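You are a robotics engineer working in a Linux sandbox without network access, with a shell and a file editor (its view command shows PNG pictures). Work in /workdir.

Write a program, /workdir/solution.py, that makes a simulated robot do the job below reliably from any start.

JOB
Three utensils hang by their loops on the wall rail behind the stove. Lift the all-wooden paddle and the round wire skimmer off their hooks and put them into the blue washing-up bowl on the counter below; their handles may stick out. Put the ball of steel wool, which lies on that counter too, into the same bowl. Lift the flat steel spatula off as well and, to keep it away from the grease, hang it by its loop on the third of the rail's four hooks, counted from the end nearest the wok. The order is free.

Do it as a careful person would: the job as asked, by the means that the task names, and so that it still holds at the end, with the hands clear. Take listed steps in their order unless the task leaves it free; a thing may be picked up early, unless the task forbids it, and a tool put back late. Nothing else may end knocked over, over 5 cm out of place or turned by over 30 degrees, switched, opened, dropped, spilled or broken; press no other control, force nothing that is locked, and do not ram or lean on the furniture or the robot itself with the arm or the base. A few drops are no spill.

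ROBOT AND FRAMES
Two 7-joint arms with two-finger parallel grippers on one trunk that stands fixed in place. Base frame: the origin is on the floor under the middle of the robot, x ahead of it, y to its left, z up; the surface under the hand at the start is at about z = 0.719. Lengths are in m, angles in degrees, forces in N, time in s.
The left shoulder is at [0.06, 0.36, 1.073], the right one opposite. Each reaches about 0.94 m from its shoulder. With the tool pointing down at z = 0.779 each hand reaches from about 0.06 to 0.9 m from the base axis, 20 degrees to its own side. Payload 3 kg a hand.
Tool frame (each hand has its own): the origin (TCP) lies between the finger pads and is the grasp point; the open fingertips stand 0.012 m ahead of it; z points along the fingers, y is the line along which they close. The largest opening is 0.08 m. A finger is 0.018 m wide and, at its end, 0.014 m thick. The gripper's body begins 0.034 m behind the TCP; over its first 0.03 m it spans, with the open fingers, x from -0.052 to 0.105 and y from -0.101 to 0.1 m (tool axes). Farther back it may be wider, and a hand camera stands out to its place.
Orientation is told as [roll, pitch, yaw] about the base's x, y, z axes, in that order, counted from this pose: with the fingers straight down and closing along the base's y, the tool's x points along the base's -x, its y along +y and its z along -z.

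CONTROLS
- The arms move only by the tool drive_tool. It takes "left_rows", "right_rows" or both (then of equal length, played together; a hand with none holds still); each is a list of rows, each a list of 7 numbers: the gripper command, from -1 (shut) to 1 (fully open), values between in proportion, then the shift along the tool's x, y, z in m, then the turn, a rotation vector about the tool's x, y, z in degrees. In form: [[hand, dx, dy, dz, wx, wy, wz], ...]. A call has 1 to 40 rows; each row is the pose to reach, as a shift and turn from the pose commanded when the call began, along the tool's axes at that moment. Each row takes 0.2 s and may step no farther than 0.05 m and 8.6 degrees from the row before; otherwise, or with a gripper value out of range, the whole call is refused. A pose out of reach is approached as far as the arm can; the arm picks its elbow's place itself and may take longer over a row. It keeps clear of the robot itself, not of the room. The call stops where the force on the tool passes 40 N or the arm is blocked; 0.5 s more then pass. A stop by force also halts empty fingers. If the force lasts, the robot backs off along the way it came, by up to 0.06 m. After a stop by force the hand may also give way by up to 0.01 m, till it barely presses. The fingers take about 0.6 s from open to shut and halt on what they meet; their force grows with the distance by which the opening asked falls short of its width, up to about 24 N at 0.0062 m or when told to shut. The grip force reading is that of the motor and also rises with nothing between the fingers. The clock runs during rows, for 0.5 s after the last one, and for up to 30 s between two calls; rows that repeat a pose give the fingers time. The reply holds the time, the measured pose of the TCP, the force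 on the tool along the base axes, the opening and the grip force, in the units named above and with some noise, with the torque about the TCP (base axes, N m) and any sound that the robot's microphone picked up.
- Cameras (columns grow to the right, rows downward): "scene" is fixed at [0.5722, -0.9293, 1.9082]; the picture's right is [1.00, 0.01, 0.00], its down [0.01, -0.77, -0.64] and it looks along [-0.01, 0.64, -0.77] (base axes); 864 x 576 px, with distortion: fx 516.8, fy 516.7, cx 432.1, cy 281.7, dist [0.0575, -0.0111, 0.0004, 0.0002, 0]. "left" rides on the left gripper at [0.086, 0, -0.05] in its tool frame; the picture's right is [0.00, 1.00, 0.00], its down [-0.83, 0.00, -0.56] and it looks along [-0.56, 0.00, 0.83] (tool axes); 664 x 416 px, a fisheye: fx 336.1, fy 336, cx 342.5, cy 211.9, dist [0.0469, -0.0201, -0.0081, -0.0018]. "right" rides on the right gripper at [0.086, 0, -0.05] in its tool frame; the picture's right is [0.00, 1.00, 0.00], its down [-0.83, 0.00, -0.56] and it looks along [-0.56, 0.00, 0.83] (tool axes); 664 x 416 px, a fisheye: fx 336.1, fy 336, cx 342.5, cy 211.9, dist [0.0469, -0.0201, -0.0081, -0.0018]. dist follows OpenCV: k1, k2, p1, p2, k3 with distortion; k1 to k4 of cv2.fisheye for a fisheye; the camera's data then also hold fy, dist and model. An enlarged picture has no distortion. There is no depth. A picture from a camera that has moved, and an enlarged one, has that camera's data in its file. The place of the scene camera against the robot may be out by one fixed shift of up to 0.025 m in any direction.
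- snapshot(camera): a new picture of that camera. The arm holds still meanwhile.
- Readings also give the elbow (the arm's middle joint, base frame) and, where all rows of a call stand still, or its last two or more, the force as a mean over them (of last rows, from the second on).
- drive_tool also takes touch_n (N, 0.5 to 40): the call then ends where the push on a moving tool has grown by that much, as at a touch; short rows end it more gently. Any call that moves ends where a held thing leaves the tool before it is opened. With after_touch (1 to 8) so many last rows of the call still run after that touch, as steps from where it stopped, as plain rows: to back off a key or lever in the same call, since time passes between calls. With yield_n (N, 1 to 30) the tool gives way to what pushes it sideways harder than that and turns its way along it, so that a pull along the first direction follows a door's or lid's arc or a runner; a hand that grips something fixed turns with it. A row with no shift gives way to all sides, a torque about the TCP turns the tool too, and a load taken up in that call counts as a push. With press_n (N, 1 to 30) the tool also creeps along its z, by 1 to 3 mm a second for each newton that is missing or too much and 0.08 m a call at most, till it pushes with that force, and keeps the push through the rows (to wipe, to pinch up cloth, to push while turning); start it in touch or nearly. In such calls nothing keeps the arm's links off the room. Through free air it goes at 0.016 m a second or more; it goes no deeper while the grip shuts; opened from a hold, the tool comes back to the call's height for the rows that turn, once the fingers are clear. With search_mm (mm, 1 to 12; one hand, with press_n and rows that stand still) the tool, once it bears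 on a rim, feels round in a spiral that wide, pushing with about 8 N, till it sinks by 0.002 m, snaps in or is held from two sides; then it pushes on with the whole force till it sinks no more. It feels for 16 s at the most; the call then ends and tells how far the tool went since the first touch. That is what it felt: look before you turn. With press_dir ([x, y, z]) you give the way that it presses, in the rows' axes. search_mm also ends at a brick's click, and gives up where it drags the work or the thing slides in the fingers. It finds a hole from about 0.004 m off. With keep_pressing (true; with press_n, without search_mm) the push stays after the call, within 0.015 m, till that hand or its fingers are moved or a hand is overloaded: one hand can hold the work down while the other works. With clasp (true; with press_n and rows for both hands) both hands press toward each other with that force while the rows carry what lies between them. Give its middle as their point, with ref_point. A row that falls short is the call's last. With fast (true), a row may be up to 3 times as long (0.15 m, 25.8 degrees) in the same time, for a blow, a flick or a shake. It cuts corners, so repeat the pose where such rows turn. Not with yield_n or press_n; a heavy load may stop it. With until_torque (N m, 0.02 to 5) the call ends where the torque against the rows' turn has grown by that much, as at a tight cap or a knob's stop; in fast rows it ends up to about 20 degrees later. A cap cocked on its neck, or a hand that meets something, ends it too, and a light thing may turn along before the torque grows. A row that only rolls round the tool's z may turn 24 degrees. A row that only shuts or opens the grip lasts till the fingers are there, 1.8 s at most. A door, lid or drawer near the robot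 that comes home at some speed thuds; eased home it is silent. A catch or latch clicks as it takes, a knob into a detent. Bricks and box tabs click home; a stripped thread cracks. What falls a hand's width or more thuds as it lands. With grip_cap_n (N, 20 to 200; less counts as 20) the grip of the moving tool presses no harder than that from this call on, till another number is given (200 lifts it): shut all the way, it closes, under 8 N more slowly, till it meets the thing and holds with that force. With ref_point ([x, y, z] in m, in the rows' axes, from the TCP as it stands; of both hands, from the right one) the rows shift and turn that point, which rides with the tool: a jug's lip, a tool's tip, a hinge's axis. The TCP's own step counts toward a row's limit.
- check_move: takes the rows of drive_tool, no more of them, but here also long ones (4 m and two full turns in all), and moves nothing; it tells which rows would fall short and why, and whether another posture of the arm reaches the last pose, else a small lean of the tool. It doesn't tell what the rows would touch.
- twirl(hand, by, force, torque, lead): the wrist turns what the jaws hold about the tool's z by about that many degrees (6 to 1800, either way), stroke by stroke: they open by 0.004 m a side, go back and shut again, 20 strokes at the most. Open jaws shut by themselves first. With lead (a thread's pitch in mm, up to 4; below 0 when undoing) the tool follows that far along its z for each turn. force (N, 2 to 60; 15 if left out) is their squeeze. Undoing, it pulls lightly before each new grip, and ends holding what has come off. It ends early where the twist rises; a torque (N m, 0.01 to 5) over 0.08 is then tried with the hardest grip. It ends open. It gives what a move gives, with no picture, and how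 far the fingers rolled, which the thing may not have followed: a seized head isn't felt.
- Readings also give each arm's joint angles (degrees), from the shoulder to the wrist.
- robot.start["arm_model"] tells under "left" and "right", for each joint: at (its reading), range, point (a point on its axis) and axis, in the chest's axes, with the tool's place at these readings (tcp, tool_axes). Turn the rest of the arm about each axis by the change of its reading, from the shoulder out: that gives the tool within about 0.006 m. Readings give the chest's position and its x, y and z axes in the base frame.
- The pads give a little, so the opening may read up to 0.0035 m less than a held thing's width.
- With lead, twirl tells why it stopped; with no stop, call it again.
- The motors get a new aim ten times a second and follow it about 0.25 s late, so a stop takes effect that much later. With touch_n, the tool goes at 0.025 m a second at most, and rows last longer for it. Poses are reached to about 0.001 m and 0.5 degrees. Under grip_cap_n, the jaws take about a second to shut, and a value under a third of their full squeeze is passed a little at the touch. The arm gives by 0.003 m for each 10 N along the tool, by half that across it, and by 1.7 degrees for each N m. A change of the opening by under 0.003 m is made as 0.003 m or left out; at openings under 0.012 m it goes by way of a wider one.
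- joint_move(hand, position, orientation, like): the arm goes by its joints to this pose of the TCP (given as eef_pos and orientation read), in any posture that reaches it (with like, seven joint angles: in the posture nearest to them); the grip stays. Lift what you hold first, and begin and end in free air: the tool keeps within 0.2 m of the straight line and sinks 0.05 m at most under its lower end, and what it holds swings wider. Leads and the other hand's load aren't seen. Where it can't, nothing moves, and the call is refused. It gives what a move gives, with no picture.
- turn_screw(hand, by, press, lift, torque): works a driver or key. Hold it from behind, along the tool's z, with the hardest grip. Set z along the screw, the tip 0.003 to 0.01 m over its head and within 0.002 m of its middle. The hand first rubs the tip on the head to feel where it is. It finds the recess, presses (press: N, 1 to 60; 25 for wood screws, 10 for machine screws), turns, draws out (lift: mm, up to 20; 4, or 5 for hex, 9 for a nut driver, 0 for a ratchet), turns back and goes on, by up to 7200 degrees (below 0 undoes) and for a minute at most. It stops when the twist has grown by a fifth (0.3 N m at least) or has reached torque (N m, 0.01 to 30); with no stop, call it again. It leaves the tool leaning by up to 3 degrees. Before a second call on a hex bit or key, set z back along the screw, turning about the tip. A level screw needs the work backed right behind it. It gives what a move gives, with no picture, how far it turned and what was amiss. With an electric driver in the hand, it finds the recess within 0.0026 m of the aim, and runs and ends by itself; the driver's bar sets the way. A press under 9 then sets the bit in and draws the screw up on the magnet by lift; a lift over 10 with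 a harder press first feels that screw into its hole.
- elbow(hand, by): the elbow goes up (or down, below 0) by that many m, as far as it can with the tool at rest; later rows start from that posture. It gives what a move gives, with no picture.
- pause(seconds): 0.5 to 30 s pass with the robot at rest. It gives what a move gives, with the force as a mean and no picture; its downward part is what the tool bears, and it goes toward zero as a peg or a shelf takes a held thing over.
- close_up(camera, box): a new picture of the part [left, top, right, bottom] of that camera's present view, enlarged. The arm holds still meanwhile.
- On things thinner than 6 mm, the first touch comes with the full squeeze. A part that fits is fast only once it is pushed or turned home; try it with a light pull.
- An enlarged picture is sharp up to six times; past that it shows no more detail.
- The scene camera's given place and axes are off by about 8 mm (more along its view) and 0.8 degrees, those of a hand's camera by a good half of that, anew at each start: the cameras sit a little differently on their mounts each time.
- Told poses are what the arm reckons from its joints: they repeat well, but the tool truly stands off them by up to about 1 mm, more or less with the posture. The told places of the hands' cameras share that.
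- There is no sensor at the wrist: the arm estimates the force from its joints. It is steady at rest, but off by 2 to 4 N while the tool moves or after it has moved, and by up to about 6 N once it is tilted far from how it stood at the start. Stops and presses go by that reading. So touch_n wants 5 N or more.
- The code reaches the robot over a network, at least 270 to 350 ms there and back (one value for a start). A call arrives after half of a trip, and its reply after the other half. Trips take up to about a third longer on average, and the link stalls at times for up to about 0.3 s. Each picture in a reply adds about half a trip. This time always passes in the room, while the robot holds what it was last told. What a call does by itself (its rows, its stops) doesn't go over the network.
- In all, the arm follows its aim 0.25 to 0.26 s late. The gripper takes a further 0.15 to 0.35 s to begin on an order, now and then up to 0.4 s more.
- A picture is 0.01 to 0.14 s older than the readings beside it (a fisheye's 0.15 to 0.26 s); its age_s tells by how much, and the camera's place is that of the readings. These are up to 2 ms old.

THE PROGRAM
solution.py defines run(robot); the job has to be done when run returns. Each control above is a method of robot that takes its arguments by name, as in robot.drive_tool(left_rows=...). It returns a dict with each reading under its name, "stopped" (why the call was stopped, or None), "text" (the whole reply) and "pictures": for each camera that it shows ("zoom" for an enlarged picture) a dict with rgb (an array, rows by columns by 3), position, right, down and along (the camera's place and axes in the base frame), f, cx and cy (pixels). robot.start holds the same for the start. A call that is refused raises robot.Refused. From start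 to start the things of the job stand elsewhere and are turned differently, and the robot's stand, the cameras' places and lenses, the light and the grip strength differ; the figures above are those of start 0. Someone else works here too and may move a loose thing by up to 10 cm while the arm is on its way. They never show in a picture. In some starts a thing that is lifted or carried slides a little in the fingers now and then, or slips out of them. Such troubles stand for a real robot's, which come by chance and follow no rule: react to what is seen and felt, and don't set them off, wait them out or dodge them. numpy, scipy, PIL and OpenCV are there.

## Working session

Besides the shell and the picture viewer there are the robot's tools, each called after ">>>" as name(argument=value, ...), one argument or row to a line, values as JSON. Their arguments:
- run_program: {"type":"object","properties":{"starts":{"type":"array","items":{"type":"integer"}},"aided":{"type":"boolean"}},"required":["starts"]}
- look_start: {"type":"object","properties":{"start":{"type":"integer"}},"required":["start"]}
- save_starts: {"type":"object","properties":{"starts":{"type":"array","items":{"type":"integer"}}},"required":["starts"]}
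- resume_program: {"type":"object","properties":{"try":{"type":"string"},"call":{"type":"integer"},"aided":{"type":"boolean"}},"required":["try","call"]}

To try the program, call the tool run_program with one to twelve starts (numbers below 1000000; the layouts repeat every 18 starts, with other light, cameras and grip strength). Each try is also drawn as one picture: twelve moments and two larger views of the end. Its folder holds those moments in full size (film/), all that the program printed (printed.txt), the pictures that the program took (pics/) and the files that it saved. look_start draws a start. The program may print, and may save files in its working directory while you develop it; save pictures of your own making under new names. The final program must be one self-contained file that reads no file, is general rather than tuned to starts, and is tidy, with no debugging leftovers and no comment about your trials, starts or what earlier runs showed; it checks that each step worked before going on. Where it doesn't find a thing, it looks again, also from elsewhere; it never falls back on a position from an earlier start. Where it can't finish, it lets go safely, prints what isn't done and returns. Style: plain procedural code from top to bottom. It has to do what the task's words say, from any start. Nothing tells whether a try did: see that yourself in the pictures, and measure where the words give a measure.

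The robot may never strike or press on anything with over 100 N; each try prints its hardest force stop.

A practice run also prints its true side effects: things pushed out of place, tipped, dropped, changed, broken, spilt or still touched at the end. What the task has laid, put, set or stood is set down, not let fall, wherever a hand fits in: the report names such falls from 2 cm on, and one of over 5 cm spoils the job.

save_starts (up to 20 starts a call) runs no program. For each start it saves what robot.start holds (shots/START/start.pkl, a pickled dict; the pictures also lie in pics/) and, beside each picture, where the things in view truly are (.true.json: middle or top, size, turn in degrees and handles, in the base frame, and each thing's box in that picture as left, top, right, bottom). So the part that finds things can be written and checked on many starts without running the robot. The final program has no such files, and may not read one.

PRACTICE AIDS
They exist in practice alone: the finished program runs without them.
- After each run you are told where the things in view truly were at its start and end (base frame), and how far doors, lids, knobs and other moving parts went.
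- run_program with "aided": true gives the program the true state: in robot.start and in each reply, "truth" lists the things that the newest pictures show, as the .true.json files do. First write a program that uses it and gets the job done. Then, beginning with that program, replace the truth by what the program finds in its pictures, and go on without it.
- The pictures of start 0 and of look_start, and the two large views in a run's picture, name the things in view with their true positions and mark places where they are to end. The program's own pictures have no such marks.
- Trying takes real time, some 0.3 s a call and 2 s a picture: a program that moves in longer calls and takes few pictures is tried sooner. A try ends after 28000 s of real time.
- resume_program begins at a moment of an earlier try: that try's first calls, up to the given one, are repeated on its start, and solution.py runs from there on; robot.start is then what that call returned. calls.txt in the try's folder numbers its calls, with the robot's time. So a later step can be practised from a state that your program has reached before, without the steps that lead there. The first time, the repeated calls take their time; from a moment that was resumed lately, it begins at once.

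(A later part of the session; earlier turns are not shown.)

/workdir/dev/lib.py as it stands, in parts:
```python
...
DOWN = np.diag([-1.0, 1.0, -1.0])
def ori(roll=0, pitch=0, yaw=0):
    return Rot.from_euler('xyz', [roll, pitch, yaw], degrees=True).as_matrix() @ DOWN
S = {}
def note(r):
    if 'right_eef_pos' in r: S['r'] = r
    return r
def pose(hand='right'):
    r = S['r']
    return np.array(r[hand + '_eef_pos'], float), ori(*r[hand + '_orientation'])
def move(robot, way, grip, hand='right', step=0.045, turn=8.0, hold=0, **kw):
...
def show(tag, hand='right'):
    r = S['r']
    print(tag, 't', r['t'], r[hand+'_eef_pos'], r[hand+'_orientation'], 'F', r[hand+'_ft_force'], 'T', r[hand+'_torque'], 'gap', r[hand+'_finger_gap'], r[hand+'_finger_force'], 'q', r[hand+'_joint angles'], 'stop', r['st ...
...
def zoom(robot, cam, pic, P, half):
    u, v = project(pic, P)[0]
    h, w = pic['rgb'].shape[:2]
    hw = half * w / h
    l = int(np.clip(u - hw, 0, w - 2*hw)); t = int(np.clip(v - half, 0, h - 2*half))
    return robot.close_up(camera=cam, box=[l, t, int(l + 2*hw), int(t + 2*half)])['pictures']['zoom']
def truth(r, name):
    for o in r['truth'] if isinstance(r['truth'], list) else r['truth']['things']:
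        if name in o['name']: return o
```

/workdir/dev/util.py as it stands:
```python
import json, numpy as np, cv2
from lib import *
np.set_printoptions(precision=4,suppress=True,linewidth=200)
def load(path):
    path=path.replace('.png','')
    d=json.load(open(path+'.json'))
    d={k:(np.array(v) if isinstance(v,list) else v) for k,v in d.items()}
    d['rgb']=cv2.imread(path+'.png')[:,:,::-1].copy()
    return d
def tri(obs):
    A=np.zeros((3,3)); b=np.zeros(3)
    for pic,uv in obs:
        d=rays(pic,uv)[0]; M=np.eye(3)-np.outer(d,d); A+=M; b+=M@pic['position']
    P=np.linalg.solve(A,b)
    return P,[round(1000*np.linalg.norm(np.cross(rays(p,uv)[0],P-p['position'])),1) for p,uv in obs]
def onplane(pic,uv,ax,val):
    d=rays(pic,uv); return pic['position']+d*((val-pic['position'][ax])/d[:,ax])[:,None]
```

View /workdir/pics/a.png

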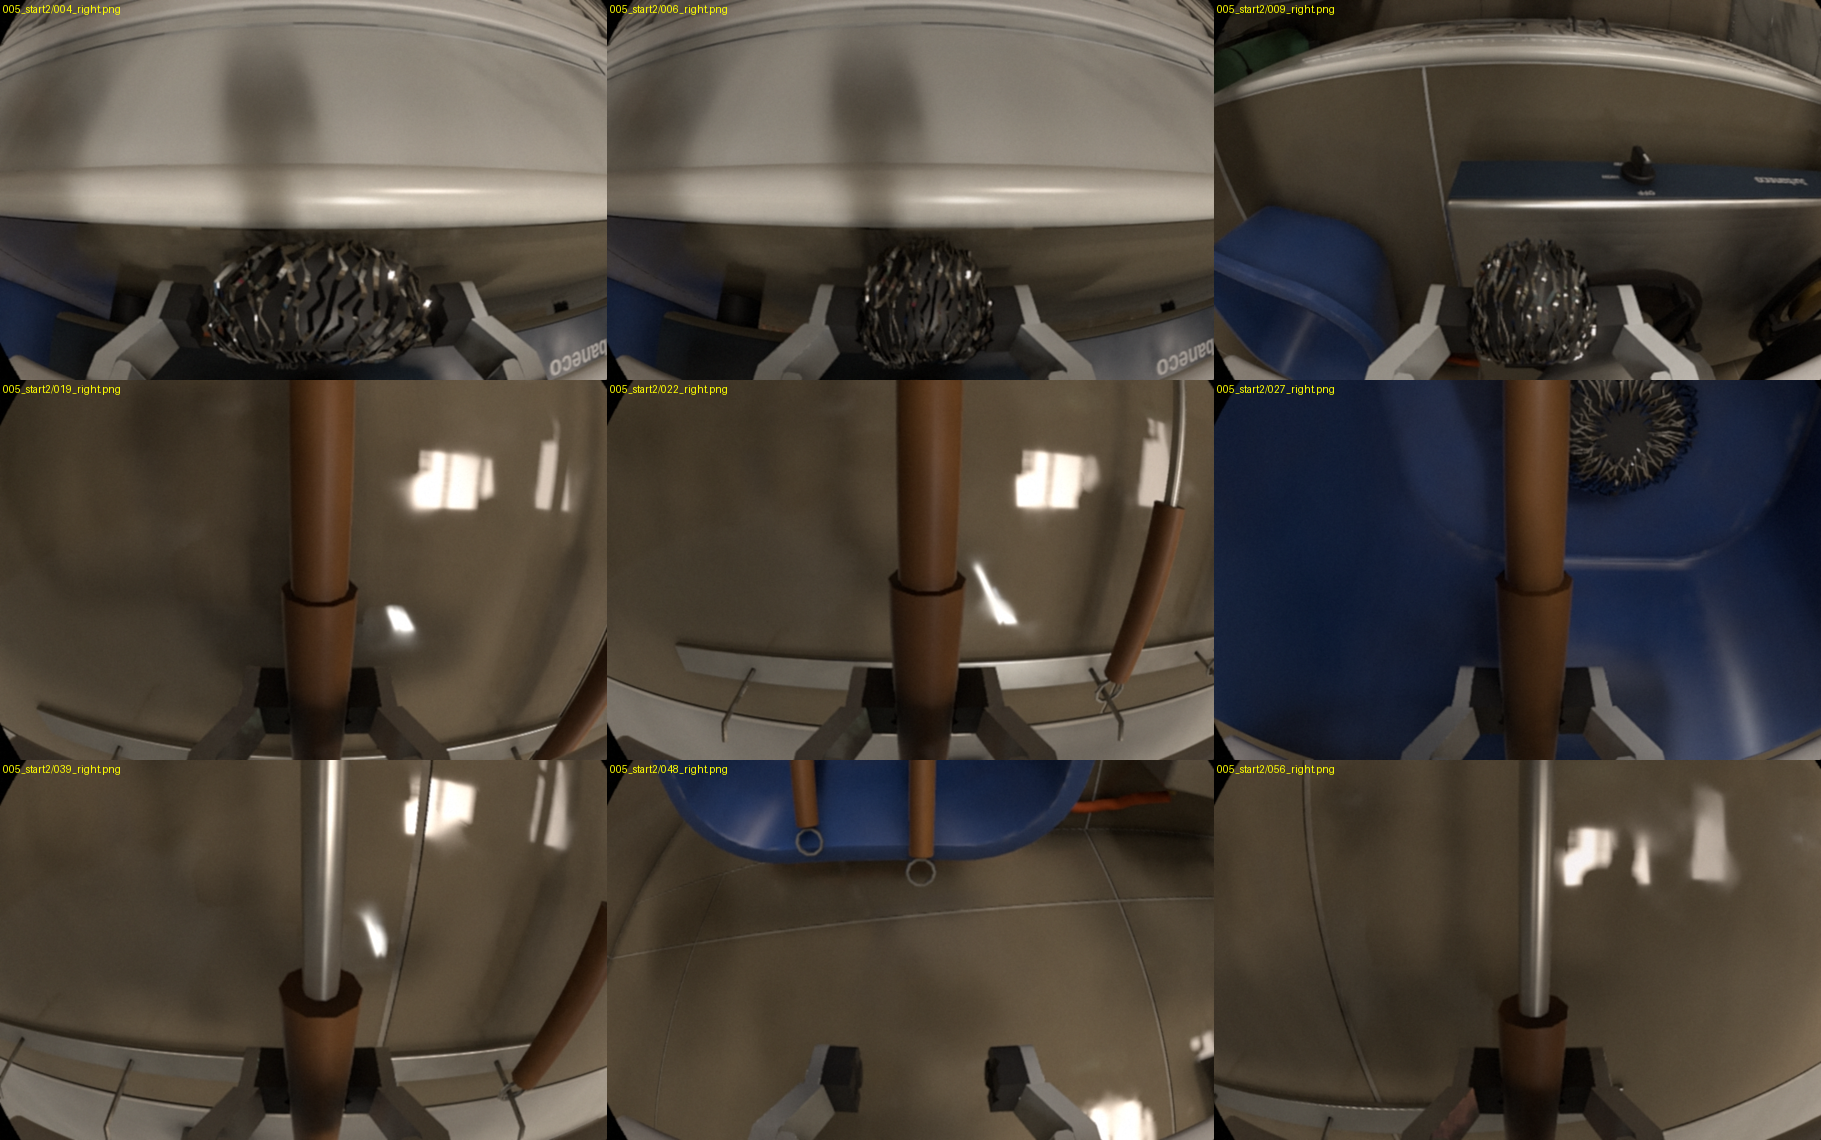

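>>> run_program(
  starts=[0],
  aided=true,
)

```text
start 0: the program ran to its end; ended at 51 s after 26 calls; force stops 0; side effects: rice paddle is still touched; picture: runs/006_start0/film.png
truly, at the start (base frame, m): wooden rice paddle middle [0.858, -0.42, 1.222], turned -90.0 degrees; washing up bowl middle [0.637, -0.428, 0.794], turned -91.0 degrees; noodle skimmer middle [0.859, -0.29, 1.21], turned -90.0 degrees; steel scourer middle [0.342, -0.567, 0.737], turned -148.0 degrees; wok spatula middle [0.858, -0.16, 1.217], turned -90.0 degrees; utensil peg three top [0.858, -0.42, 1.383], turned -90.0 degrees
truly, at the end (base frame, m): wooden rice paddle middle [0.821, -0.418, 1.234], turned -90.0 degrees; washing up bowl middle [0.637, -0.428, 0.794], turned -91.0 degrees; noodle skimmer middle [0.859, -0.29, 1.21], turned -90.0 degrees; steel scourer middle [0.342, -0.567, 0.737], turned -148.0 degrees; wok spatula middle [0.858, -0.16, 1.217], turned -90.0 degrees; utensil peg three top [0.858, -0.42, 1.383], turned -90.0 degrees; extractor fan switch middle [0.859, -0.39, 1.55], turned to -10.0 degrees (shut -10.0, open 10.0)
truly, parts that move: extractor fan switch turns from -10 (shut) to 10 (open) degrees: -10 at the start, -10 to -10 on the way, -10 at the end
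pre t 4.4 [0.7984, -0.4209, 1.298] [0.7, -80.0, -1.0] F [-1.6, -1.5, 1.5] T [0.06, 0.23, -0.1] gap 0.0601 0.3 q [55.2, 22.8, -65.2, 92.6, 118.0, 12.3, -99.2] stop None
at t 6.2 [0.8583, -0.4189, 1.2858] [-0.7, -80.0, 0.9] F [3.6, -2.6, 0.0] T [0.07, 0.24, 0.11] gap 0.0601 0.1 q [43.4, 35.6, -59.8, 80.4, 115.1, 16.2, -87.4] stop None
shut t 8.1 [0.8581, -0.4187, 1.286] [-0.5, -80.1, 0.7] F [3.8, -3.0, 0.5] T [0.09, 0.26, 0.09] gap 0.0183 24.0 q [43.4, 35.6, -59.8, 80.4, 115.2, 16.2, -87.4] stop None
go 0 0.006 [ 0.0008 -0.0004  0.0062] [1.4, -2.5, 0.5] False
   probe 1 [ 0.0004 -0.0006  0.0086] [1.9, -3.5, -1.7] True [0.859, -0.419, 1.23] 1
   probe -1 [-0.0006 -0.0006 -0.0001] [1.5, -1.8, 1.4] True [0.857, -0.419, 1.222] 0
go -0.02 0.006 [-0.02    0.0003  0.0054] [1.7, -1.6, 0.0] False
   probe 1 [-0.0201  0.0001  0.0093] [1.4, -1.7, -0.3] True [0.837, -0.418, 1.231] 0
   probe -1 [-0.02   -0.0001  0.0007] [1.6, -2.8, 1.3] True [0.838, -0.419, 1.223] 0
go -0.026 0.007 [-0.0265  0.0001  0.0066] [1.9, -3.1, 0.5] False
   probe 1 [-0.0256 -0.0002  0.0097] [2.2, -2.7, -1.9] True [0.832, -0.418, 1.231] 0
   probe -1 [-0.0262  0.0004  0.0009] [2.5, -1.8, 0.2] True [0.829, -0.418, 1.223] 2
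go -0.03 0.008 [-0.0299 -0.0004  0.0083] [1.6, -1.6, -0.4] False
   probe 1 [-0.0296  0.      0.0097] [0.8, -0.2, -0.2] True [0.826, -0.419, 1.232] 2
   probe -1 [-0.0303 -0.0001  0.001 ] [2.1, -1.3, 2.6] True [0.823, -0.419, 1.223] 4
go -0.034 0.012 [-0.0331  0.0013  0.0105] [2.3, -1.6, -1.3] True
go -0.038 0.016 [-0.034   0.0008  0.0109] [0.3, -2.6, -1.4] True
go -0.042 0.018 [-0.0341  0.0009  0.0117] [0.0, -2.7, -1.5] True
```

```bash
cd /workdir/dev; cat > e5.py <<'EOF'
import sys
def tr(name, tag=''):
    o = truth(S['r'], name)
    if o:
        p, R = pose()
        print('     ', tag, name, o['centre'], 'yaw', o['yaw'], 'tilt', o['tilt'], 'in hand', (R.T @ (np.array(o['centre']) - p)).round(4))
    else: print('     ', tag, name, 'unseen')
def grip(robot, g, n=2):
    return note(robot.drive_tool(right_rows=[[g, 0, 0, 0, 0, 0, 0]] * n))
SH = []
def snap(robot, cam='right', tag=''):
    r = robot.snapshot(camera=cam)
    SH.append((tag, r['pictures'][cam], S['r']['right_eef_pos'], S['r']['right_orientation'], r['truth']))
    return r['pictures'][cam]
def zm(robot, cam, pic, P, half, tag):
    z = zoom(robot, cam, pic, P, half); SH.append((tag, z, S['r']['right_eef_pos'], S['r']['right_orientation'], None))
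def ry(a): return Rot.from_euler('y', a, degrees=True).as_matrix()
PATH = [(0, 0.0047, 0), (-0.015, 0.0053, 15), (-0.0243, 0.0062, 26), (-0.032, 0.0158, 36), (-0.042, 0.029, 36)]
def way(ring, d, R, path):
    return [(ring + [dx, 0, dz] + ry(t) @ [0, 0, -d], ry(t) @ R) for dx, dz, t in path]
def settle(robot, p, R, g):
    move(robot, (p, R), g, hold=1)
def take(robot, name, ring, d, pitch, yaw):
    R = ori(0, pitch, yaw)
    g = ring - [0, 0, d]
    move(robot, [(g - [0.16, 0, 0.0], ori(0, -60, yaw)), (g - 0.06 * R[:, 2], R)], 0.5); show('pre'); snap(robot, tag='pre ' + name)
    move(robot, (g, R), 0.5, step=0.02); settle(robot, g, R, 0.5); show('at')
    grip(robot, -1); snap(robot, tag='held ' + name); tr(name)
    for w in way(ring, d, R, PATH):
        r = move(robot, w, -1, step=0.004, turn=3, touch_n=6)
        p, Q = pose()
        print('   ring', (p + Q @ R.T @ [0, 0, d] - ring).round(4), r['right_ft_force'], r['stopped'] and r['stopped'][:60])
        if r['stopped']: tr(name); raise SystemError
    show('off'); tr(name)
    return g, R
def job(robot):
    T = robot.start
    h3 = np.array(truth(T, 'peg')['top']) if truth(T, 'peg') else np.array(truth(T, 'paddle')['centre']) + [0, 0, 0.161]
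    s = np.array(truth(T, 'scourer')['centre'])
    R = ori(0, -75, -50); C = h3 + [-0.22, 0.56, -0.02]
    move(robot, [([0.45, 0.2, 1.45], ori(0, -35, -25)), (C - R @ [0.086, 0, -0.05], R)], 1, hand='left'); show('left', 'left')
    L = snap(robot, 'left', 'left0'); zm(robot, 'left', L, h3 + [-0.03, 0, -0.03], 50, 'leftzoom0')
    for y in (-0.20, -0.45):
        move(robot, ([0.50, y, 1.31], ori(0, -58, 0)), 1); show('survey'); snap(robot, tag='survey')
    mid = h3 + [0, 0.13, -0.03]
    for off, o, spin in (((-0.22, -0.16, -0.05), (0, -65, 30), 25), ((-0.20, 0, -0.12), (0, -80, 0), 0), ((-0.25, 0.0, 0.05), (0, -45, 0), -25), ((-0.22, 0.13, -0.05), (0, -65, -20), 0)):
        R = ori(*o); a = R @ [-0.56, 0, 0.83]; R = Rot.from_rotvec(a * np.radians(spin)).as_matrix() @ R
        move(robot, (mid + off - R @ [0.086, 0, -0.05], R), 1); show('fine'); snap(robot, tag='fine')
    move(robot, ([0.45, -0.33, 1.15], ori(0, 10, 0)), 1); show('over'); snap(robot, tag='counter')
    s = np.array(truth(S['r'], 'scourer')['centre']) if truth(S['r'], 'scourer') else s
    move(robot, ([s[0] + 0.02, s[1], 0.95], ori(0, 10, 0)), 1); show('above'); snap(robot, tag='above'); grip(robot, 1, 1); tr('scourer')
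    s = np.array(truth(S['r'], 'scourer')['centre'])
    g = np.array([s[0] - 0.003, s[1], 0.742])
    for tilt in (-30, -20, -10, 0, 10):
        R = ori(0, tilt, 0); p, Q = pose()
        c = robot.check_move(right_rows=[[1, *map(float, Q.T @ (q - p)), *map(float, Rot.from_matrix(Q.T @ R).as_rotvec(degrees=True))] for q in (g - 0.1 * R[:, 2], g)])
        print(tilt, {k: v for k, v in c.items() if k not in ('truth', 'pictures')})
        if 'short' not in c['text'] or 'no row' in c['text'].lower(): break
    move(robot, (g - 0.1 * R[:, 2], R), 1); show('pre'); snap(robot, tag='prewool'); tr('scourer')
    move(robot, (g, R), 1, step=0.015, touch_n=8); show('at'); tr('scourer')
    grip(robot, -1); tr('scourer')
    move(robot, [(g - 0.08 * R[:, 2], R), ([g[0], g[1], 0.95], ori(0, 0, 0))], -1); show('up'); tr('scourer')
    def bowl(tag):
        snap(robot, tag=tag); grip(robot, -1, 1)
        b = truth(S['r'], 'bowl'); print('   bowl', b['centre'], b['yaw'])
        yaw = (b['yaw'] + 45) % 90 - 45
        ax = np.array([np.cos(np.radians(yaw)), np.sin(np.radians(yaw)), 0])
        return np.array(b['centre']), yaw, 0.1375 if abs((b['yaw'] - yaw + 90) % 180 - 90) < 10 else 0.1175, ax, np.array([-ax[1], ax[0], 0])
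    bc = np.array(truth(T, 'bowl')['centre'])
    move(robot, [([0.42, -0.33, 0.98], ori(0, 0, 0)), ([bc[0], bc[1], 1.1], ori(0, 15, 0))], -1); tr('scourer')
    bc, yaw, half, ax, side = bowl('bowl wool')
    q = np.array([*(bc + 0.035 * ax)[:2], 0.74]); R = ori(0, tilt / 2.5, yaw)
    move(robot, [([q[0], q[1], 0.97], R), (q + [0, 0, 0.05], R)], -1); tr('scourer')
    move(robot, (q, R), -1, step=0.005, touch_n=5); show('in'); tr('scourer')
    grip(robot, 1); tr('scourer')
    move(robot, ([q[0], q[1], 1.05], R), 1); snap(robot, tag='laid wool'); tr('scourer')
    for name, k, L_, sg in (('paddle', 0, 0.322, -1), ('skimmer', 1, 0.346, 1)):
        ring = h3 + [0, 0.13 * k, -0.005]; d = 0.088
        g, R = take(robot, name, ring, d, -80, 0)
        move(robot, [(g + [-0.15, 0, 0.0], ori(0, -40, 0)), ([bc[0] + 0.03, bc[1], 1.15], ori(0, 0, 0))], -1); show('look'); tr(name)
        bc, yaw, half, ax, side = bowl('bowl ' + name)
        al = np.degrees(np.arctan2(0.146, 2 * half + 0.025 - 0.01))
        Rp = Rot.from_euler('yz', [90 - al, yaw - 3 * sg], degrees=True).as_matrix()
        tip = np.array([*(bc - ax * (half - 0.008) + sg * 0.048 * side)[:2], 0.726 + 0.008])
        q = tip + Rp @ [0, 0, L_ - d]
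        move(robot, [(q + [0, 0, 0.17], Rp @ R), (q + [0, 0, 0.03], Rp @ R)], -1); tr(name)
        move(robot, (q, Rp @ R), -1, step=0.005, touch_n=6); show('in'); tr(name)
        grip(robot, 0.0); tr(name)
        move(robot, [(q + [0, 0, 0.1], Rp @ R), ([bc[0] + 0.03, bc[1], 1.12], ori(0, 15, 0))], 0.0); snap(robot, tag='laid ' + name); tr(name); tr('bowl')
    ring = h3 + [0, 0.26, -0.005]; d = 0.10
    g, R = take(robot, 'spatula', ring, d, -80, 9)
    ring = ring - [0, 0.26, 0]
    W = way(ring, d, R, PATH)
    p, Q = pose()
    move(robot, [(p + [-0.03, 0, 0], Q), (W[-1][0] + [-0.03, 0, 0], Q), W[-1]], -1); settle(robot, *W[-1], -1); show('front'); snap(robot, tag='front'); 
    L = snap(robot, 'left', 'left1'); zm(robot, 'left', L, h3 + [-0.03, 0, -0.03], 50, 'leftzoom1'); grip(robot, -1, 1); tr('spatula')
    for w in W[-2::-1]:
        r = move(robot, w, -1, step=0.004, turn=3, touch_n=6)
        p, Q = pose()
        print('   ring', (p + Q @ R.T @ [0, 0, d] - ring).round(4), r['right_ft_force'], r['stopped'] and r['stopped'][:60])
        if r['stopped']: tr('spatula'); raise SystemError
    g = ring - [0, 0, d]
    move(robot, (g + [0, 0, -0.008], R), -1, step=0.002, touch_n=5); show('down'); tr('spatula')
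    grip(robot, 0.5); tr('spatula')
    move(robot, [(g - 0.05 * R[:, 2], R), (g - [0.16, 0, 0], ori(0, -60, 9))], 0.5); show('end'); snap(robot, tag='end'); tr('spatula')
    L = snap(robot, 'left', 'left2'); zm(robot, 'left', L, h3 + [-0.03, 0, -0.03], 50, 'leftzoom2')
def run(robot):
    note(robot.start)
    try: job(robot)
    except SystemError: print('ABORT')
    finally: pickle.dump((robot.start, SH), open('shots.pkl', 'wb'))
EOF
cat lib.py e5.py > ../solution.py
```

```text
(no output)
```

>>> run_program(
  starts=[1],
  aided=true,
)

```text
start 1: the program ran to its end; ended at 181 s after 101 calls; force stops 0; side effects: none; picture: runs/007_start1/film.png
truly, at the start (base frame, m): wooden rice paddle middle [0.958, -0.42, 1.222], turned -90.0 degrees; washing up bowl middle [0.695, -0.44, 0.794], turned -116.0 degrees; noodle skimmer middle [0.959, -0.29, 1.21], turned -90.0 degrees; steel scourer middle [0.413, -0.401, 0.737], turned -12.0 degrees; wok spatula middle [0.958, -0.16, 1.217], turned -90.0 degrees; utensil peg three top [0.958, -0.42, 1.383], turned -90.0 degrees
truly, at the end (base frame, m): wooden rice paddle middle [0.708, -0.491, 0.814], turned -113.0 degrees; washing up bowl middle [0.695, -0.44, 0.794], turned -116.0 degrees; noodle skimmer middle [0.743, -0.418, 0.813], turned -120.0 degrees; steel scourer middle [0.458, -0.474, 0.737], turned -14.0 degrees; wok spatula middle [0.958, -0.42, 1.217], turned -90.0 degrees; utensil peg three top [0.958, -0.42, 1.383], turned -90.0 degrees; extractor fan switch middle [0.959, -0.39, 1.55], turned to -10.0 degrees (shut -10.0, open 10.0)
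truly, parts that move: extractor fan switch turns from -10 (shut) to 10 (open) degrees: -10 at the start, -10 to -10 on the way, -10 at the end; right ring knob turns from 0 (shut) to 160 (open) degrees: -0 at the start, -0 to -0 on the way, -0 at the end; stove cupboard right door turns from 0 (shut) to 105 (open) degrees: 0 at the start, 0 to 0 on the way, 0 at the end
and [0.0778 0.0002 0.0144]
       skimmer [0.743, -0.418, 0.813] yaw -120.0 tilt 59 in hand [ 0.0917 -0.      0.02  ]
       skimmer [0.743, -0.418, 0.813] yaw -120.0 tilt 59 in hand [-0.0947  0.021   0.2931]
       bowl [0.695, -0.44, 0.794] yaw -116.0 tilt 0 in hand [-0.0529 -0.0007  0.3235]
pre t 137.1 [0.9026, -0.1702, 1.2869] [0.3, -79.5, 8.3] F [0.7, 0.1, -2.0] T [0.12, -0.3, -0.26] gap 0.0603 0.1 q [19.3, 36.8, -14.5, 70.3, -23.1, -6.5, 31.4] stop None
at t 141.1 [0.9582, -0.16, 1.2785] [-0.6, -80.1, 9.7] F [0.2, -1.6, -1.9] T [0.02, -0.38, -0.31] gap 0.0603 0.0 q [11.0, 59.6, 1.2, 32.2, -18.6, 8.5, 17.7] stop None
       spatula [0.958, -0.16, 1.217] yaw -90.0 tilt 0 in hand [0.0607 0.0002 0.0104]
   ring [ 0.0002 -0.0001  0.004 ] [0.0, -2.0, -2.0] None
   ring [-0.0142  0.0007  0.0056] [2.4, -0.9, -3.0] None
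   ring [-0.0248 -0.0006  0.0057] [0.1, -0.5, -2.3] None
   ring [-0.0328  0.0001  0.017 ] [1.0, -1.3, -2.8] None
   ring [-0.0414 -0.0002  0.0285] [-0.2, -0.6, -1.0] None
off t 154.7 [0.8578, -0.16, 1.3256] [7.7, -44.1, 2.1] F [-0.2, -0.6, -1.0] T [0.09, 0.09, -0.18] gap 0.0184 26.6 q [7.4, 32.9, 11.7, 52.3, -9.6, 50.8, 12.5] stop None
       spatula [0.821, -0.159, 1.276] yaw -90.0 tilt 36 in hand [0.0609 0.001  0.0103]
front t 159.9 [0.8574, -0.4201, 1.3258] [7.4, -43.9, 2.5] F [0.1, -0.2, -1.1] T [-0.11, -0.12, -0.41] gap 0.0184 27.4 q [-14.7, 27.3, 12.2, 60.6, 9.9, 50.6, -14.8] stop None
       spatula [0.821, -0.42, 1.276] yaw -90.0 tilt 36 in hand [0.0607 0.0003 0.0107]
   ring [-0.0316  0.0007  0.0162] [-0.8, -1.1, -1.3] None
   ring [-0.0239 -0.0007  0.0064] [0.7, 0.5, -0.2] None
   ring [-0.0158  0.      0.0051] [1.2, 0.1, -0.1] None
   ring [0.0006 0.0002 0.0046] [0.3, -0.8, -2.3] None
down t 174.3 [0.958, -0.4201, 1.2785] [-1.4, -80.0, 10.4] F [0.4, 0.3, -0.7] T [0.07, -0.38, -0.32] gap 0.0184 26.7 q [-18.4, 49.3, 31.6, 53.6, 18.1, 3.2, -42.3] stop stopped in row 5 (right hand): the force on the tool changed by as much as was asked; the commanded pose now lies on the row's line, as far along as the tool got
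       spatula [0.958, -0.42, 1.217] yaw -90.0 tilt 0 in hand [0.0606 0.0004 0.0107]
       spatula [0.958, -0.42, 1.217] yaw -90.0 tilt 0 in hand [ 0.0601 -0.0002  0.0105]
end t 179.1 [0.799, -0.4196, 1.2784] [0.5, -59.8, 8.4] F [0.7, -1.2, -2.8] T [0.01, -0.36, -0.16] gap 0.0603 0.0 q [-37.2, 11.0, 36.2, 100.5, 26.0, 13.2, -36.0] stop None
       spatula [0.958, -0.42, 1.217] yaw -90.0 tilt 0 in hand [-0.026  -0.0251  0.1666]
```

```bash
cd /workdir; head -42 runs/007_start1/printed.txt | cut -c1-420; ls runs/007_start1; cd dev; cat > showshots.py <<'EOF'
import sys,pickle,numpy as np,cv2
st,SH=pickle.load(open(sys.argv[1]+'/shots.pkl','rb'))
sel=[s for s in SH if len(sys.argv)<4 or any(s[0].startswith(t) for t in sys.argv[3:])]
h=int(sys.argv[2]); ims=[]
for s in sel:
    im=s[1]['rgb'][:,:,::-1]; im=cv2.resize(im,(round(im.shape[1]*h/im.shape[0]),h),interpolation=cv2.INTER_AREA)
    c=np.zeros((h,round(664*h/416),3),np.uint8); c[:,:im.shape[1]]=im[:,:c.shape[1]]
    cv2.putText(c,s[0],(5,15),0,0.5,(0,255,255),1); ims.append(c)
n=3 if len(ims)<10 else 4
while len(ims)%n: ims.append(ims[0]*0)
cv2.imwrite('/workdir/pics/a.png',np.vstack([np.hstack(ims[i:i+n]) for i in range(0,len(ims),n)]))
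EOF
python3 showshots.py ../runs/007_start1 300 left survey fine counter above prewool "bowl wool"
```

```text
left t 3.7 [0.7834, 0.0863, 1.4319] [-0.4, -75.0, -49.5] F [-0.1, -3.7, 0.7] T [0.17, -0.23, 0.55] gap 0.08 0.0 q [50.2, 22.3, -46.3, 69.3, 80.1, 46.3, -68.1] stop None
survey t 7.2 [0.4991, -0.2004, 1.3106] [-0.5, -57.9, 0.3] F [0.0, -0.4, -1.1] T [0.11, -0.17, -0.14] gap 0.08 0.0 q [-3.1, -43.9, 21.1, 144.2, -7.3, 22.2, 25.4] stop None
survey t 9.8 [0.5017, -0.4494, 1.308] [0.7, -57.9, -0.3] F [0.4, 0.1, -1.2] T [-0.21, -0.09, -0.28] gap 0.08 0.1 q [7.1, -46.7, -17.4, 148.0, -6.1, 19.9, -7.4] stop None
fine t 12.9 [0.8181, -0.4245, 1.3573] [48.1, -56.3, -8.6] F [0.0, -2.2, -1.2] T [0.22, -0.19, -0.24] gap 0.08 0.2 q [119.0, -38.1, -106.4, 73.6, 18.3, 45.1, -34.8] stop None
fine t 17.1 [0.8226, -0.2908, 1.309] [1.3, -80.1, -1.3] F [1.5, -1.1, -1.2] T [0.11, -0.22, -0.22] gap 0.08 0.0 q [120.8, -52.8, -87.9, 91.7, -124.2, 34.8, 74.5] stop None
fine t 20.5 [0.804, -0.2727, 1.4252] [-32.3, -38.7, 26.8] F [1.8, 1.3, 0.2] T [0.01, -0.05, -0.5] gap 0.08 0.0 q [151.8, -42.3, -93.7, 52.0, -83.7, 81.0, 11.4] stop None
fine t 23.0 [0.8149, -0.1872, 1.3597] [0.3, -64.9, -20.4] F [0.8, 0.2, 1.4] T [0.22, -0.19, -0.16] gap 0.08 0.2 q [148.5, -39.2, -99.4, 73.4, -98.0, 67.3, 70.1] stop None
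over t 26.3 [0.4508, -0.3301, 1.1489] [0.0, 9.2, -0.1] F [0.4, 0.6, 2.0] T [-0.02, 0.04, -0.02] gap 0.08 0.0 q [90.0, -64.8, -56.1, 126.0, -42.5, 105.2, 48.8] stop None
above t 28.8 [0.4307, -0.401, 0.95] [0.0, 10.4, -0.1] F [-0.4, -0.4, 2.8] T [-0.05, -0.21, 0.06] gap 0.08 0.0 q [77.4, -75.1, -77.0, 145.3, -63.8, 92.5, 43.6] stop None
       scourer [0.413, -0.401, 0.737] yaw -12.0 tilt 0 in hand [-0.0196  0.      0.2118]
-30 {'stopped': None, 'text': "right hand would fall short: row 1, 2 (row 1: the arm can't take that pose from this posture; short by 0.042 m and 12.0 degrees; another posture of the arm reaches the last pose)", 'right hand would fall short': "row 1, 2 (row 1: the arm can't take that pose from this posture; short by 0.042 m and 12.0 degrees; another posture of the arm reaches the last pose)"}
-20 {'stopped': None, 'text': "right hand would fall short: row 1, 2 (row 1: the arm can't take that pose from this posture; short by 0.021 m and 5.0 degrees; another posture of the arm reaches the last pose)", 'right hand would fall short': "row 1, 2 (row 1: the arm can't take that pose from this posture; short by 0.021 m and 5.0 degrees; another posture of the arm reaches the last pose)"}
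-10 {'stopped': None, 'text': 'every row is in reach', 'every row is in reach': ''}
pre t 35.2 [0.3926, -0.4015, 0.8409] [-0.2, -9.9, 0.3] F [-0.6, -0.2, 0.0] T [-0.11, 0.03, -0.09] gap 0.08 0.0 q [57.5, -6.4, -78.8, 169.6, -49.0, 3.7, 26.7] stop None
       scourer [0.413, -0.401, 0.737] yaw -12.0 tilt 0 in hand [-0.0022  0.0008  0.1059]
at t 42.4 [0.4099, -0.4008, 0.7421] [0.0, -9.8, 0.3] F [0.2, 0.4, 2.3] T [-0.09, -0.08, -0.04] gap 0.08 0.1 q [14.2, 26.5, -7.5, 145.2, 122.3, 2.4, -114.6] stop None
       scourer [0.458, -0.474, 0.737] yaw -14.0 tilt 0 in hand [-0.0462 -0.0735  0.0131]
       scourer [0.458, -0.474, 0.737] yaw -14.0 tilt 0 in hand [-0.0463 -0.0735  0.0132]
up t 47.2 [0.409, -0.4017, 0.9502] [0.3, -0.1, 0.0] F [0.3, -1.6, 0.7] T [0.02, 0.0, -0.19] gap 0.0 21.1 q [-0.3, -23.4, -7.4, 162.8, -4.1, 40.5, -3.9] stop None
       scourer [0.458, -0.474, 0.737] yaw -14.0 tilt 0 in hand [-0.0486 -0.0734  0.2129]
       scourer [0.458, -0.474, 0.737] yaw -14.0 tilt 0 in hand [ 0.136  -0.0332  0.4118]
   bowl [0.695, -0.44, 0.794] -116.0
       scourer [0.458, -0.474, 0.737] yaw -14.0 tilt 0 in hand [ 0.2349 -0.134   0.0391]
in t 58.7 [0.7267, -0.4564, 0.7403] [0.3, -3.9, -25.9] F [-1.8, -0.8, 3.2] T [0.06, -0.13, -0.15] gap 0.0 21.0 q [-2.1, 49.4, -6.3, 97.5, 7.5, 29.7, 13.5] stop None
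       scourer [0.458, -0.474, 0.737] yaw -14.0 tilt 0 in hand [ 0.2337 -0.1331 -0.0133]
       scourer [0.458, -0.474, 0.737] yaw -14.0 tilt 0 in hand [ 0.2334 -0.1331 -0.015 ]
       scourer [0.458, -0.474, 0.737] yaw -14.0 tilt 0 in hand [ 0.2542 -0.1352  0.2965]
pre t 66.5 [0.899, -0.4216, 1.3015] [0.8, -79.9, -0.8] F [-0.5, -0.3, -1.6] T [0.09, -0.44, -0.24] gap 0.06 0.1 q [-13.5, 31.7, 18.1, 76.6, 27.2, -8.2, -35.7] stop None
at t 71.4 [0.9581, -0.42, 1.2899] [-0.6, -79.9, 0.7] F [3.2, -1.0, 0.9] T [0.12, -0.25, -0.23] gap 0.06 0.1 q [-3.5, 47.5, 3.7, 51.3, 23.7, 1.5, -26.7] stop None
       paddle [0.958, -0.419, 1.222] yaw -90.0 tilt 0 in hand [0.067  0.0012 0.0118]
   ring [-0.0006  0.0007  0.0047] [3.0, -1.4, -0.9] None
   ring [-0.0145 -0.0004  0.0046] [2.6, 0.4, -1.6] None
   ring [-0.0245  0.0005  0.0072] [1.5, -1.0, -0.9] None
   ring [-0.032  -0.0009  0.0154] [0.5, 0.1, -2.0] None
   ring [-0.0414 -0.0001  0.0289] [2.0, -0.4, -2.4] None
off t 84.2 [0.8649, -0.42, 1.3357] [0.2, -44.0, 0.0] F [2.0, -0.4, -2.4] T [-0.04, -0.22, -0.24] gap 0.0184 26.9 q [3.0, 29.2, -12.5, 56.4, 12.8, 51.4, -9.5] stop None
       paddle [0.825, -0.419, 1.28] yaw -90.0 tilt 36 in hand [0.0674 0.001  0.0124]
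look t 86.6 [0.7251, -0.4407, 1.1502] [0.0, -0.4, 0.1] F [0.8, -1.8, 2.3] T [0.0, 0.08, -0.11] gap 0.0184 26.5 q [6.5, 21.2, -17.0, 79.2, 6.2, 80.1, -10.5] stop None
       paddle [0.658, -0.44, 1.137] yaw -90.0 tilt 79 in hand [0.0672 0.0008 0.0127]
   bowl [0.695, -0.44, 0.794] -116.0
       paddle [0.709, -0.491, 0.846] yaw -113.0 tilt 58 in hand [0.0661 0.0004 0.0136]
in t 92.8 [0.7613, -0.5141, 0.8524] [0.0, -20.2, -22.9] F [-0.2, 0.4, -0.5] T [-0.1, -0.06, -0.12] gap 0.0184 26.7 q [2.2, 40.1, -14.7, 102.6, 12.9, 19.1, 3.8] stop None
calls.txt
film
film.png
pics
printed.txt
shots.pkl
solution.py
```

View /workdir/pics/a.png

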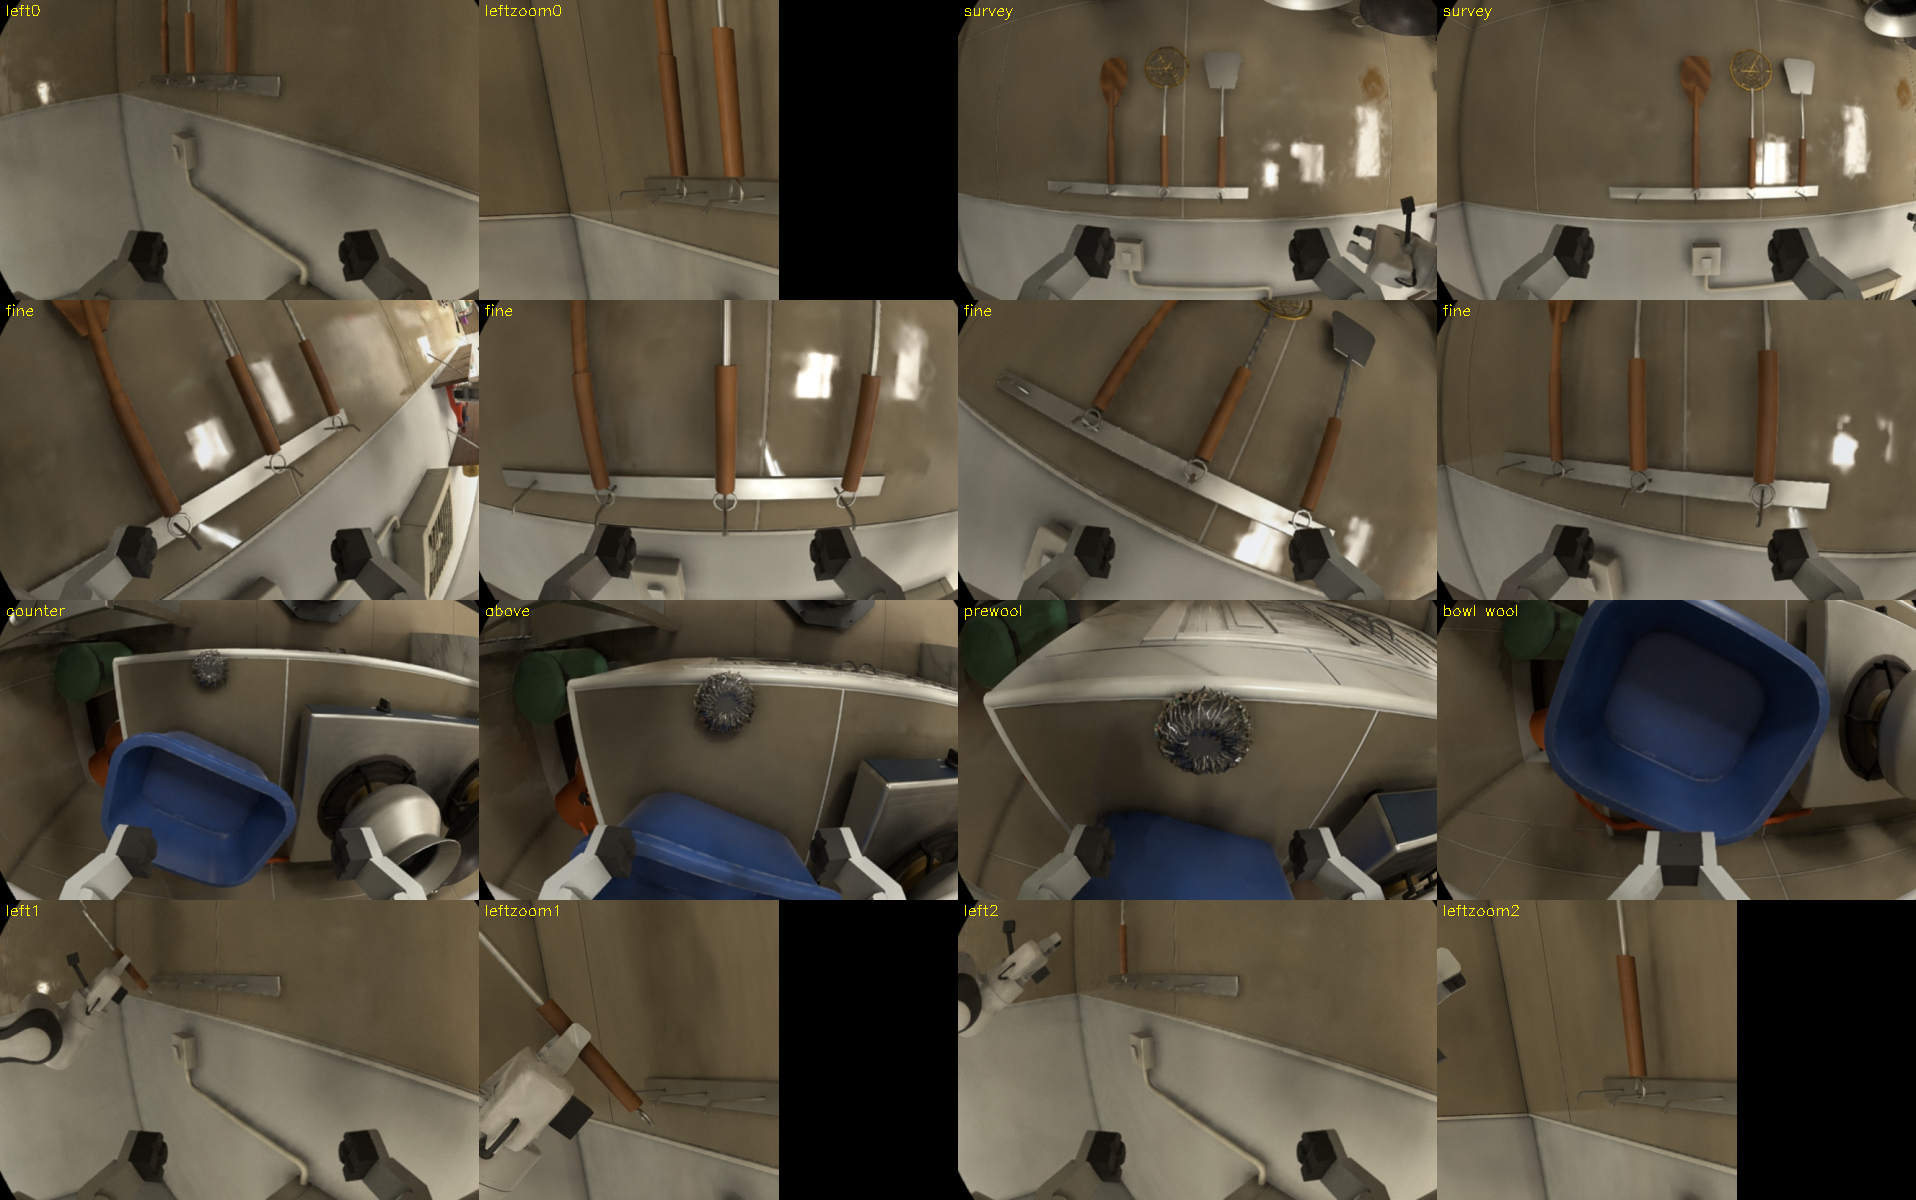

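```bash
cd /workdir/dev; python3 - <<'EOF'
from util import *
s=load('../shots/0/pics/000_scene')
print('platform',onplane(s,[(263,462),(318,177),(93,462)],2,0.74))
print('counter',onplane(s,[(302,522),(358,171),(575,522)],2,0.719))
s=open('e5.py').read()
s=s.replace("def ry(a)","""def jm(robot, p, R, hand='right'):
    e = Rot.from_matrix(R @ DOWN).as_euler('xyz', degrees=True)
    try: return note(robot.joint_move(hand=hand, position=[float(v) for v in p], orientation=[float(v) for v in e], like=[0, 0, 0, 110, 0, 40, 0]))
    except robot.Refused as x:
        print('refused', x); return move(robot, (p, R), 1, hand=hand)
def ry(a)""")
s=s.replace("move(robot, ([0.50, y, 1.31], ori(0, -58, 0)), 1)","jm(robot, [0.50, y, 1.31], ori(0, -58, 0))")
s=s.replace("(0, -65, 30), 25)","(0, -62, 30), 0)").replace("((-0.20, 0, -0.12), (0, -80, 0), 0)","((-0.20, 0, -0.13), (0, -78, 0), 0)").replace("((-0.25, 0.0, 0.05), (0, -45, 0), -25)","((-0.22, 0.0, 0.09), (0, -35, 0), 0)").replace("(0, -65, -20)","(0, -62, -20)")
s=s.replace("move(robot, (mid + off - R @ [0.086, 0, -0.05], R), 1)","jm(robot, mid + off - R @ [0.086, 0, -0.05], R)")
s=s.replace("move(robot, ([0.45, -0.33, 1.15], ori(0, 10, 0)), 1); show('over'); snap(robot, tag='counter')","jm(robot, [0.36, -0.27, 1.08], ori(0, 10, 0)); show('over'); snap(robot, tag='counter'); grip(robot, 1, 1)")
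a=s.index("    move(robot, ([s[0] + 0.02"); b=s.index("    def bowl(tag)")
s=s[:a]+"""    for attempt in range(4):
        s = np.array(truth(S['r'], 'scourer')['centre'])
        jm(robot, [s[0] + 0.02, s[1], 0.96], ori(0, 10, 0)); show('above'); snap(robot, tag='above'); grip(robot, 1, 1); tr('scourer')
        s = np.array(truth(S['r'], 'scourer')['centre'])
        g = np.array([s[0] - 0.003, s[1], 0.742])
        near = s[1] > h3[1] + 0.205 - 0.12 and h3[0] - 0.479 - s[0] < 0.08
        for tilt in ((-30, -20, -10, 0, 10) if near else (0, 10)):
            R = ori(0, tilt, 0); p, Q = pose()
            c = robot.check_move(right_rows=[[1, *map(float, Q.T @ (q - p)), *map(float, Rot.from_matrix(Q.T @ R).as_rotvec(degrees=True))] for q in (g - 0.08 * R[:, 2], g)])
            print(tilt, c['text'])
            if 'short' not in c['text']: break
        move(robot, (g - 0.08 * R[:, 2], R), 1); show('pre'); snap(robot, tag='prewool'); tr('scourer')
        move(robot, (g, R), 1, step=0.015, touch_n=8); show('at'); tr('scourer')
        grip(robot, -1); tr('scourer')
        move(robot, [(g - 0.08 * R[:, 2], R), ([g[0], g[1], 0.95], ori(0, 0, 0))], -1); show('up'); tr('scourer')
        if S['r']['right_finger_gap'] > 0.01: break
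        grip(robot, 1); snap(robot, tag='again')
"""+s[b:]
s=s.replace("    move(robot, [(g - [0.16, 0, 0.0], ori(0, -60, yaw)), (g - 0.06 * R[:, 2], R)], 0.5); show('pre')","    jm(robot, g - [0.17, 0, 0.0], ori(0, -60, yaw)); snap(robot, tag='far ' + name)\n    move(robot, (g - 0.06 * R[:, 2], R), 0.5); show('pre')")
s=s.replace("print('   ring', (p + Q @ R.T @ [0, 0, d] - ring).round(4), r['right_ft_force'], r['stopped'] and r['stopped'][:60])","if r['stopped']: print('   ring', (p + Q @ R.T @ [0, 0, d] - ring).round(4), r['right_ft_force'], r['stopped'] and r['stopped'][:160])")
s=s.replace("    finally: pickle.dump((robot.start, SH), open('shots.pkl', 'wb'))","    finally: pickle.dump((robot.start, SH), open('shots.pkl', 'wb')); sys.stdout = sys.__stdout__")
s=s.replace("    note(robot.start)\n","    note(robot.start); sys.stdout = open('log.txt', 'w', buffering=1)\n")
open('e6.py','w').write(s)
EOF
cat lib.py e6.py > ../solution.py
```

```text
platform [[ 0.1849 -0.5003  0.74  ]
 [ 0.1526  0.4983  0.74  ]
 [-0.1896 -0.4999  0.74  ]]
counter [[ 0.2902 -0.619   0.719 ]
 [ 0.2833  0.5603  0.719 ]
 [ 0.8719 -0.6099  0.719 ]]
```

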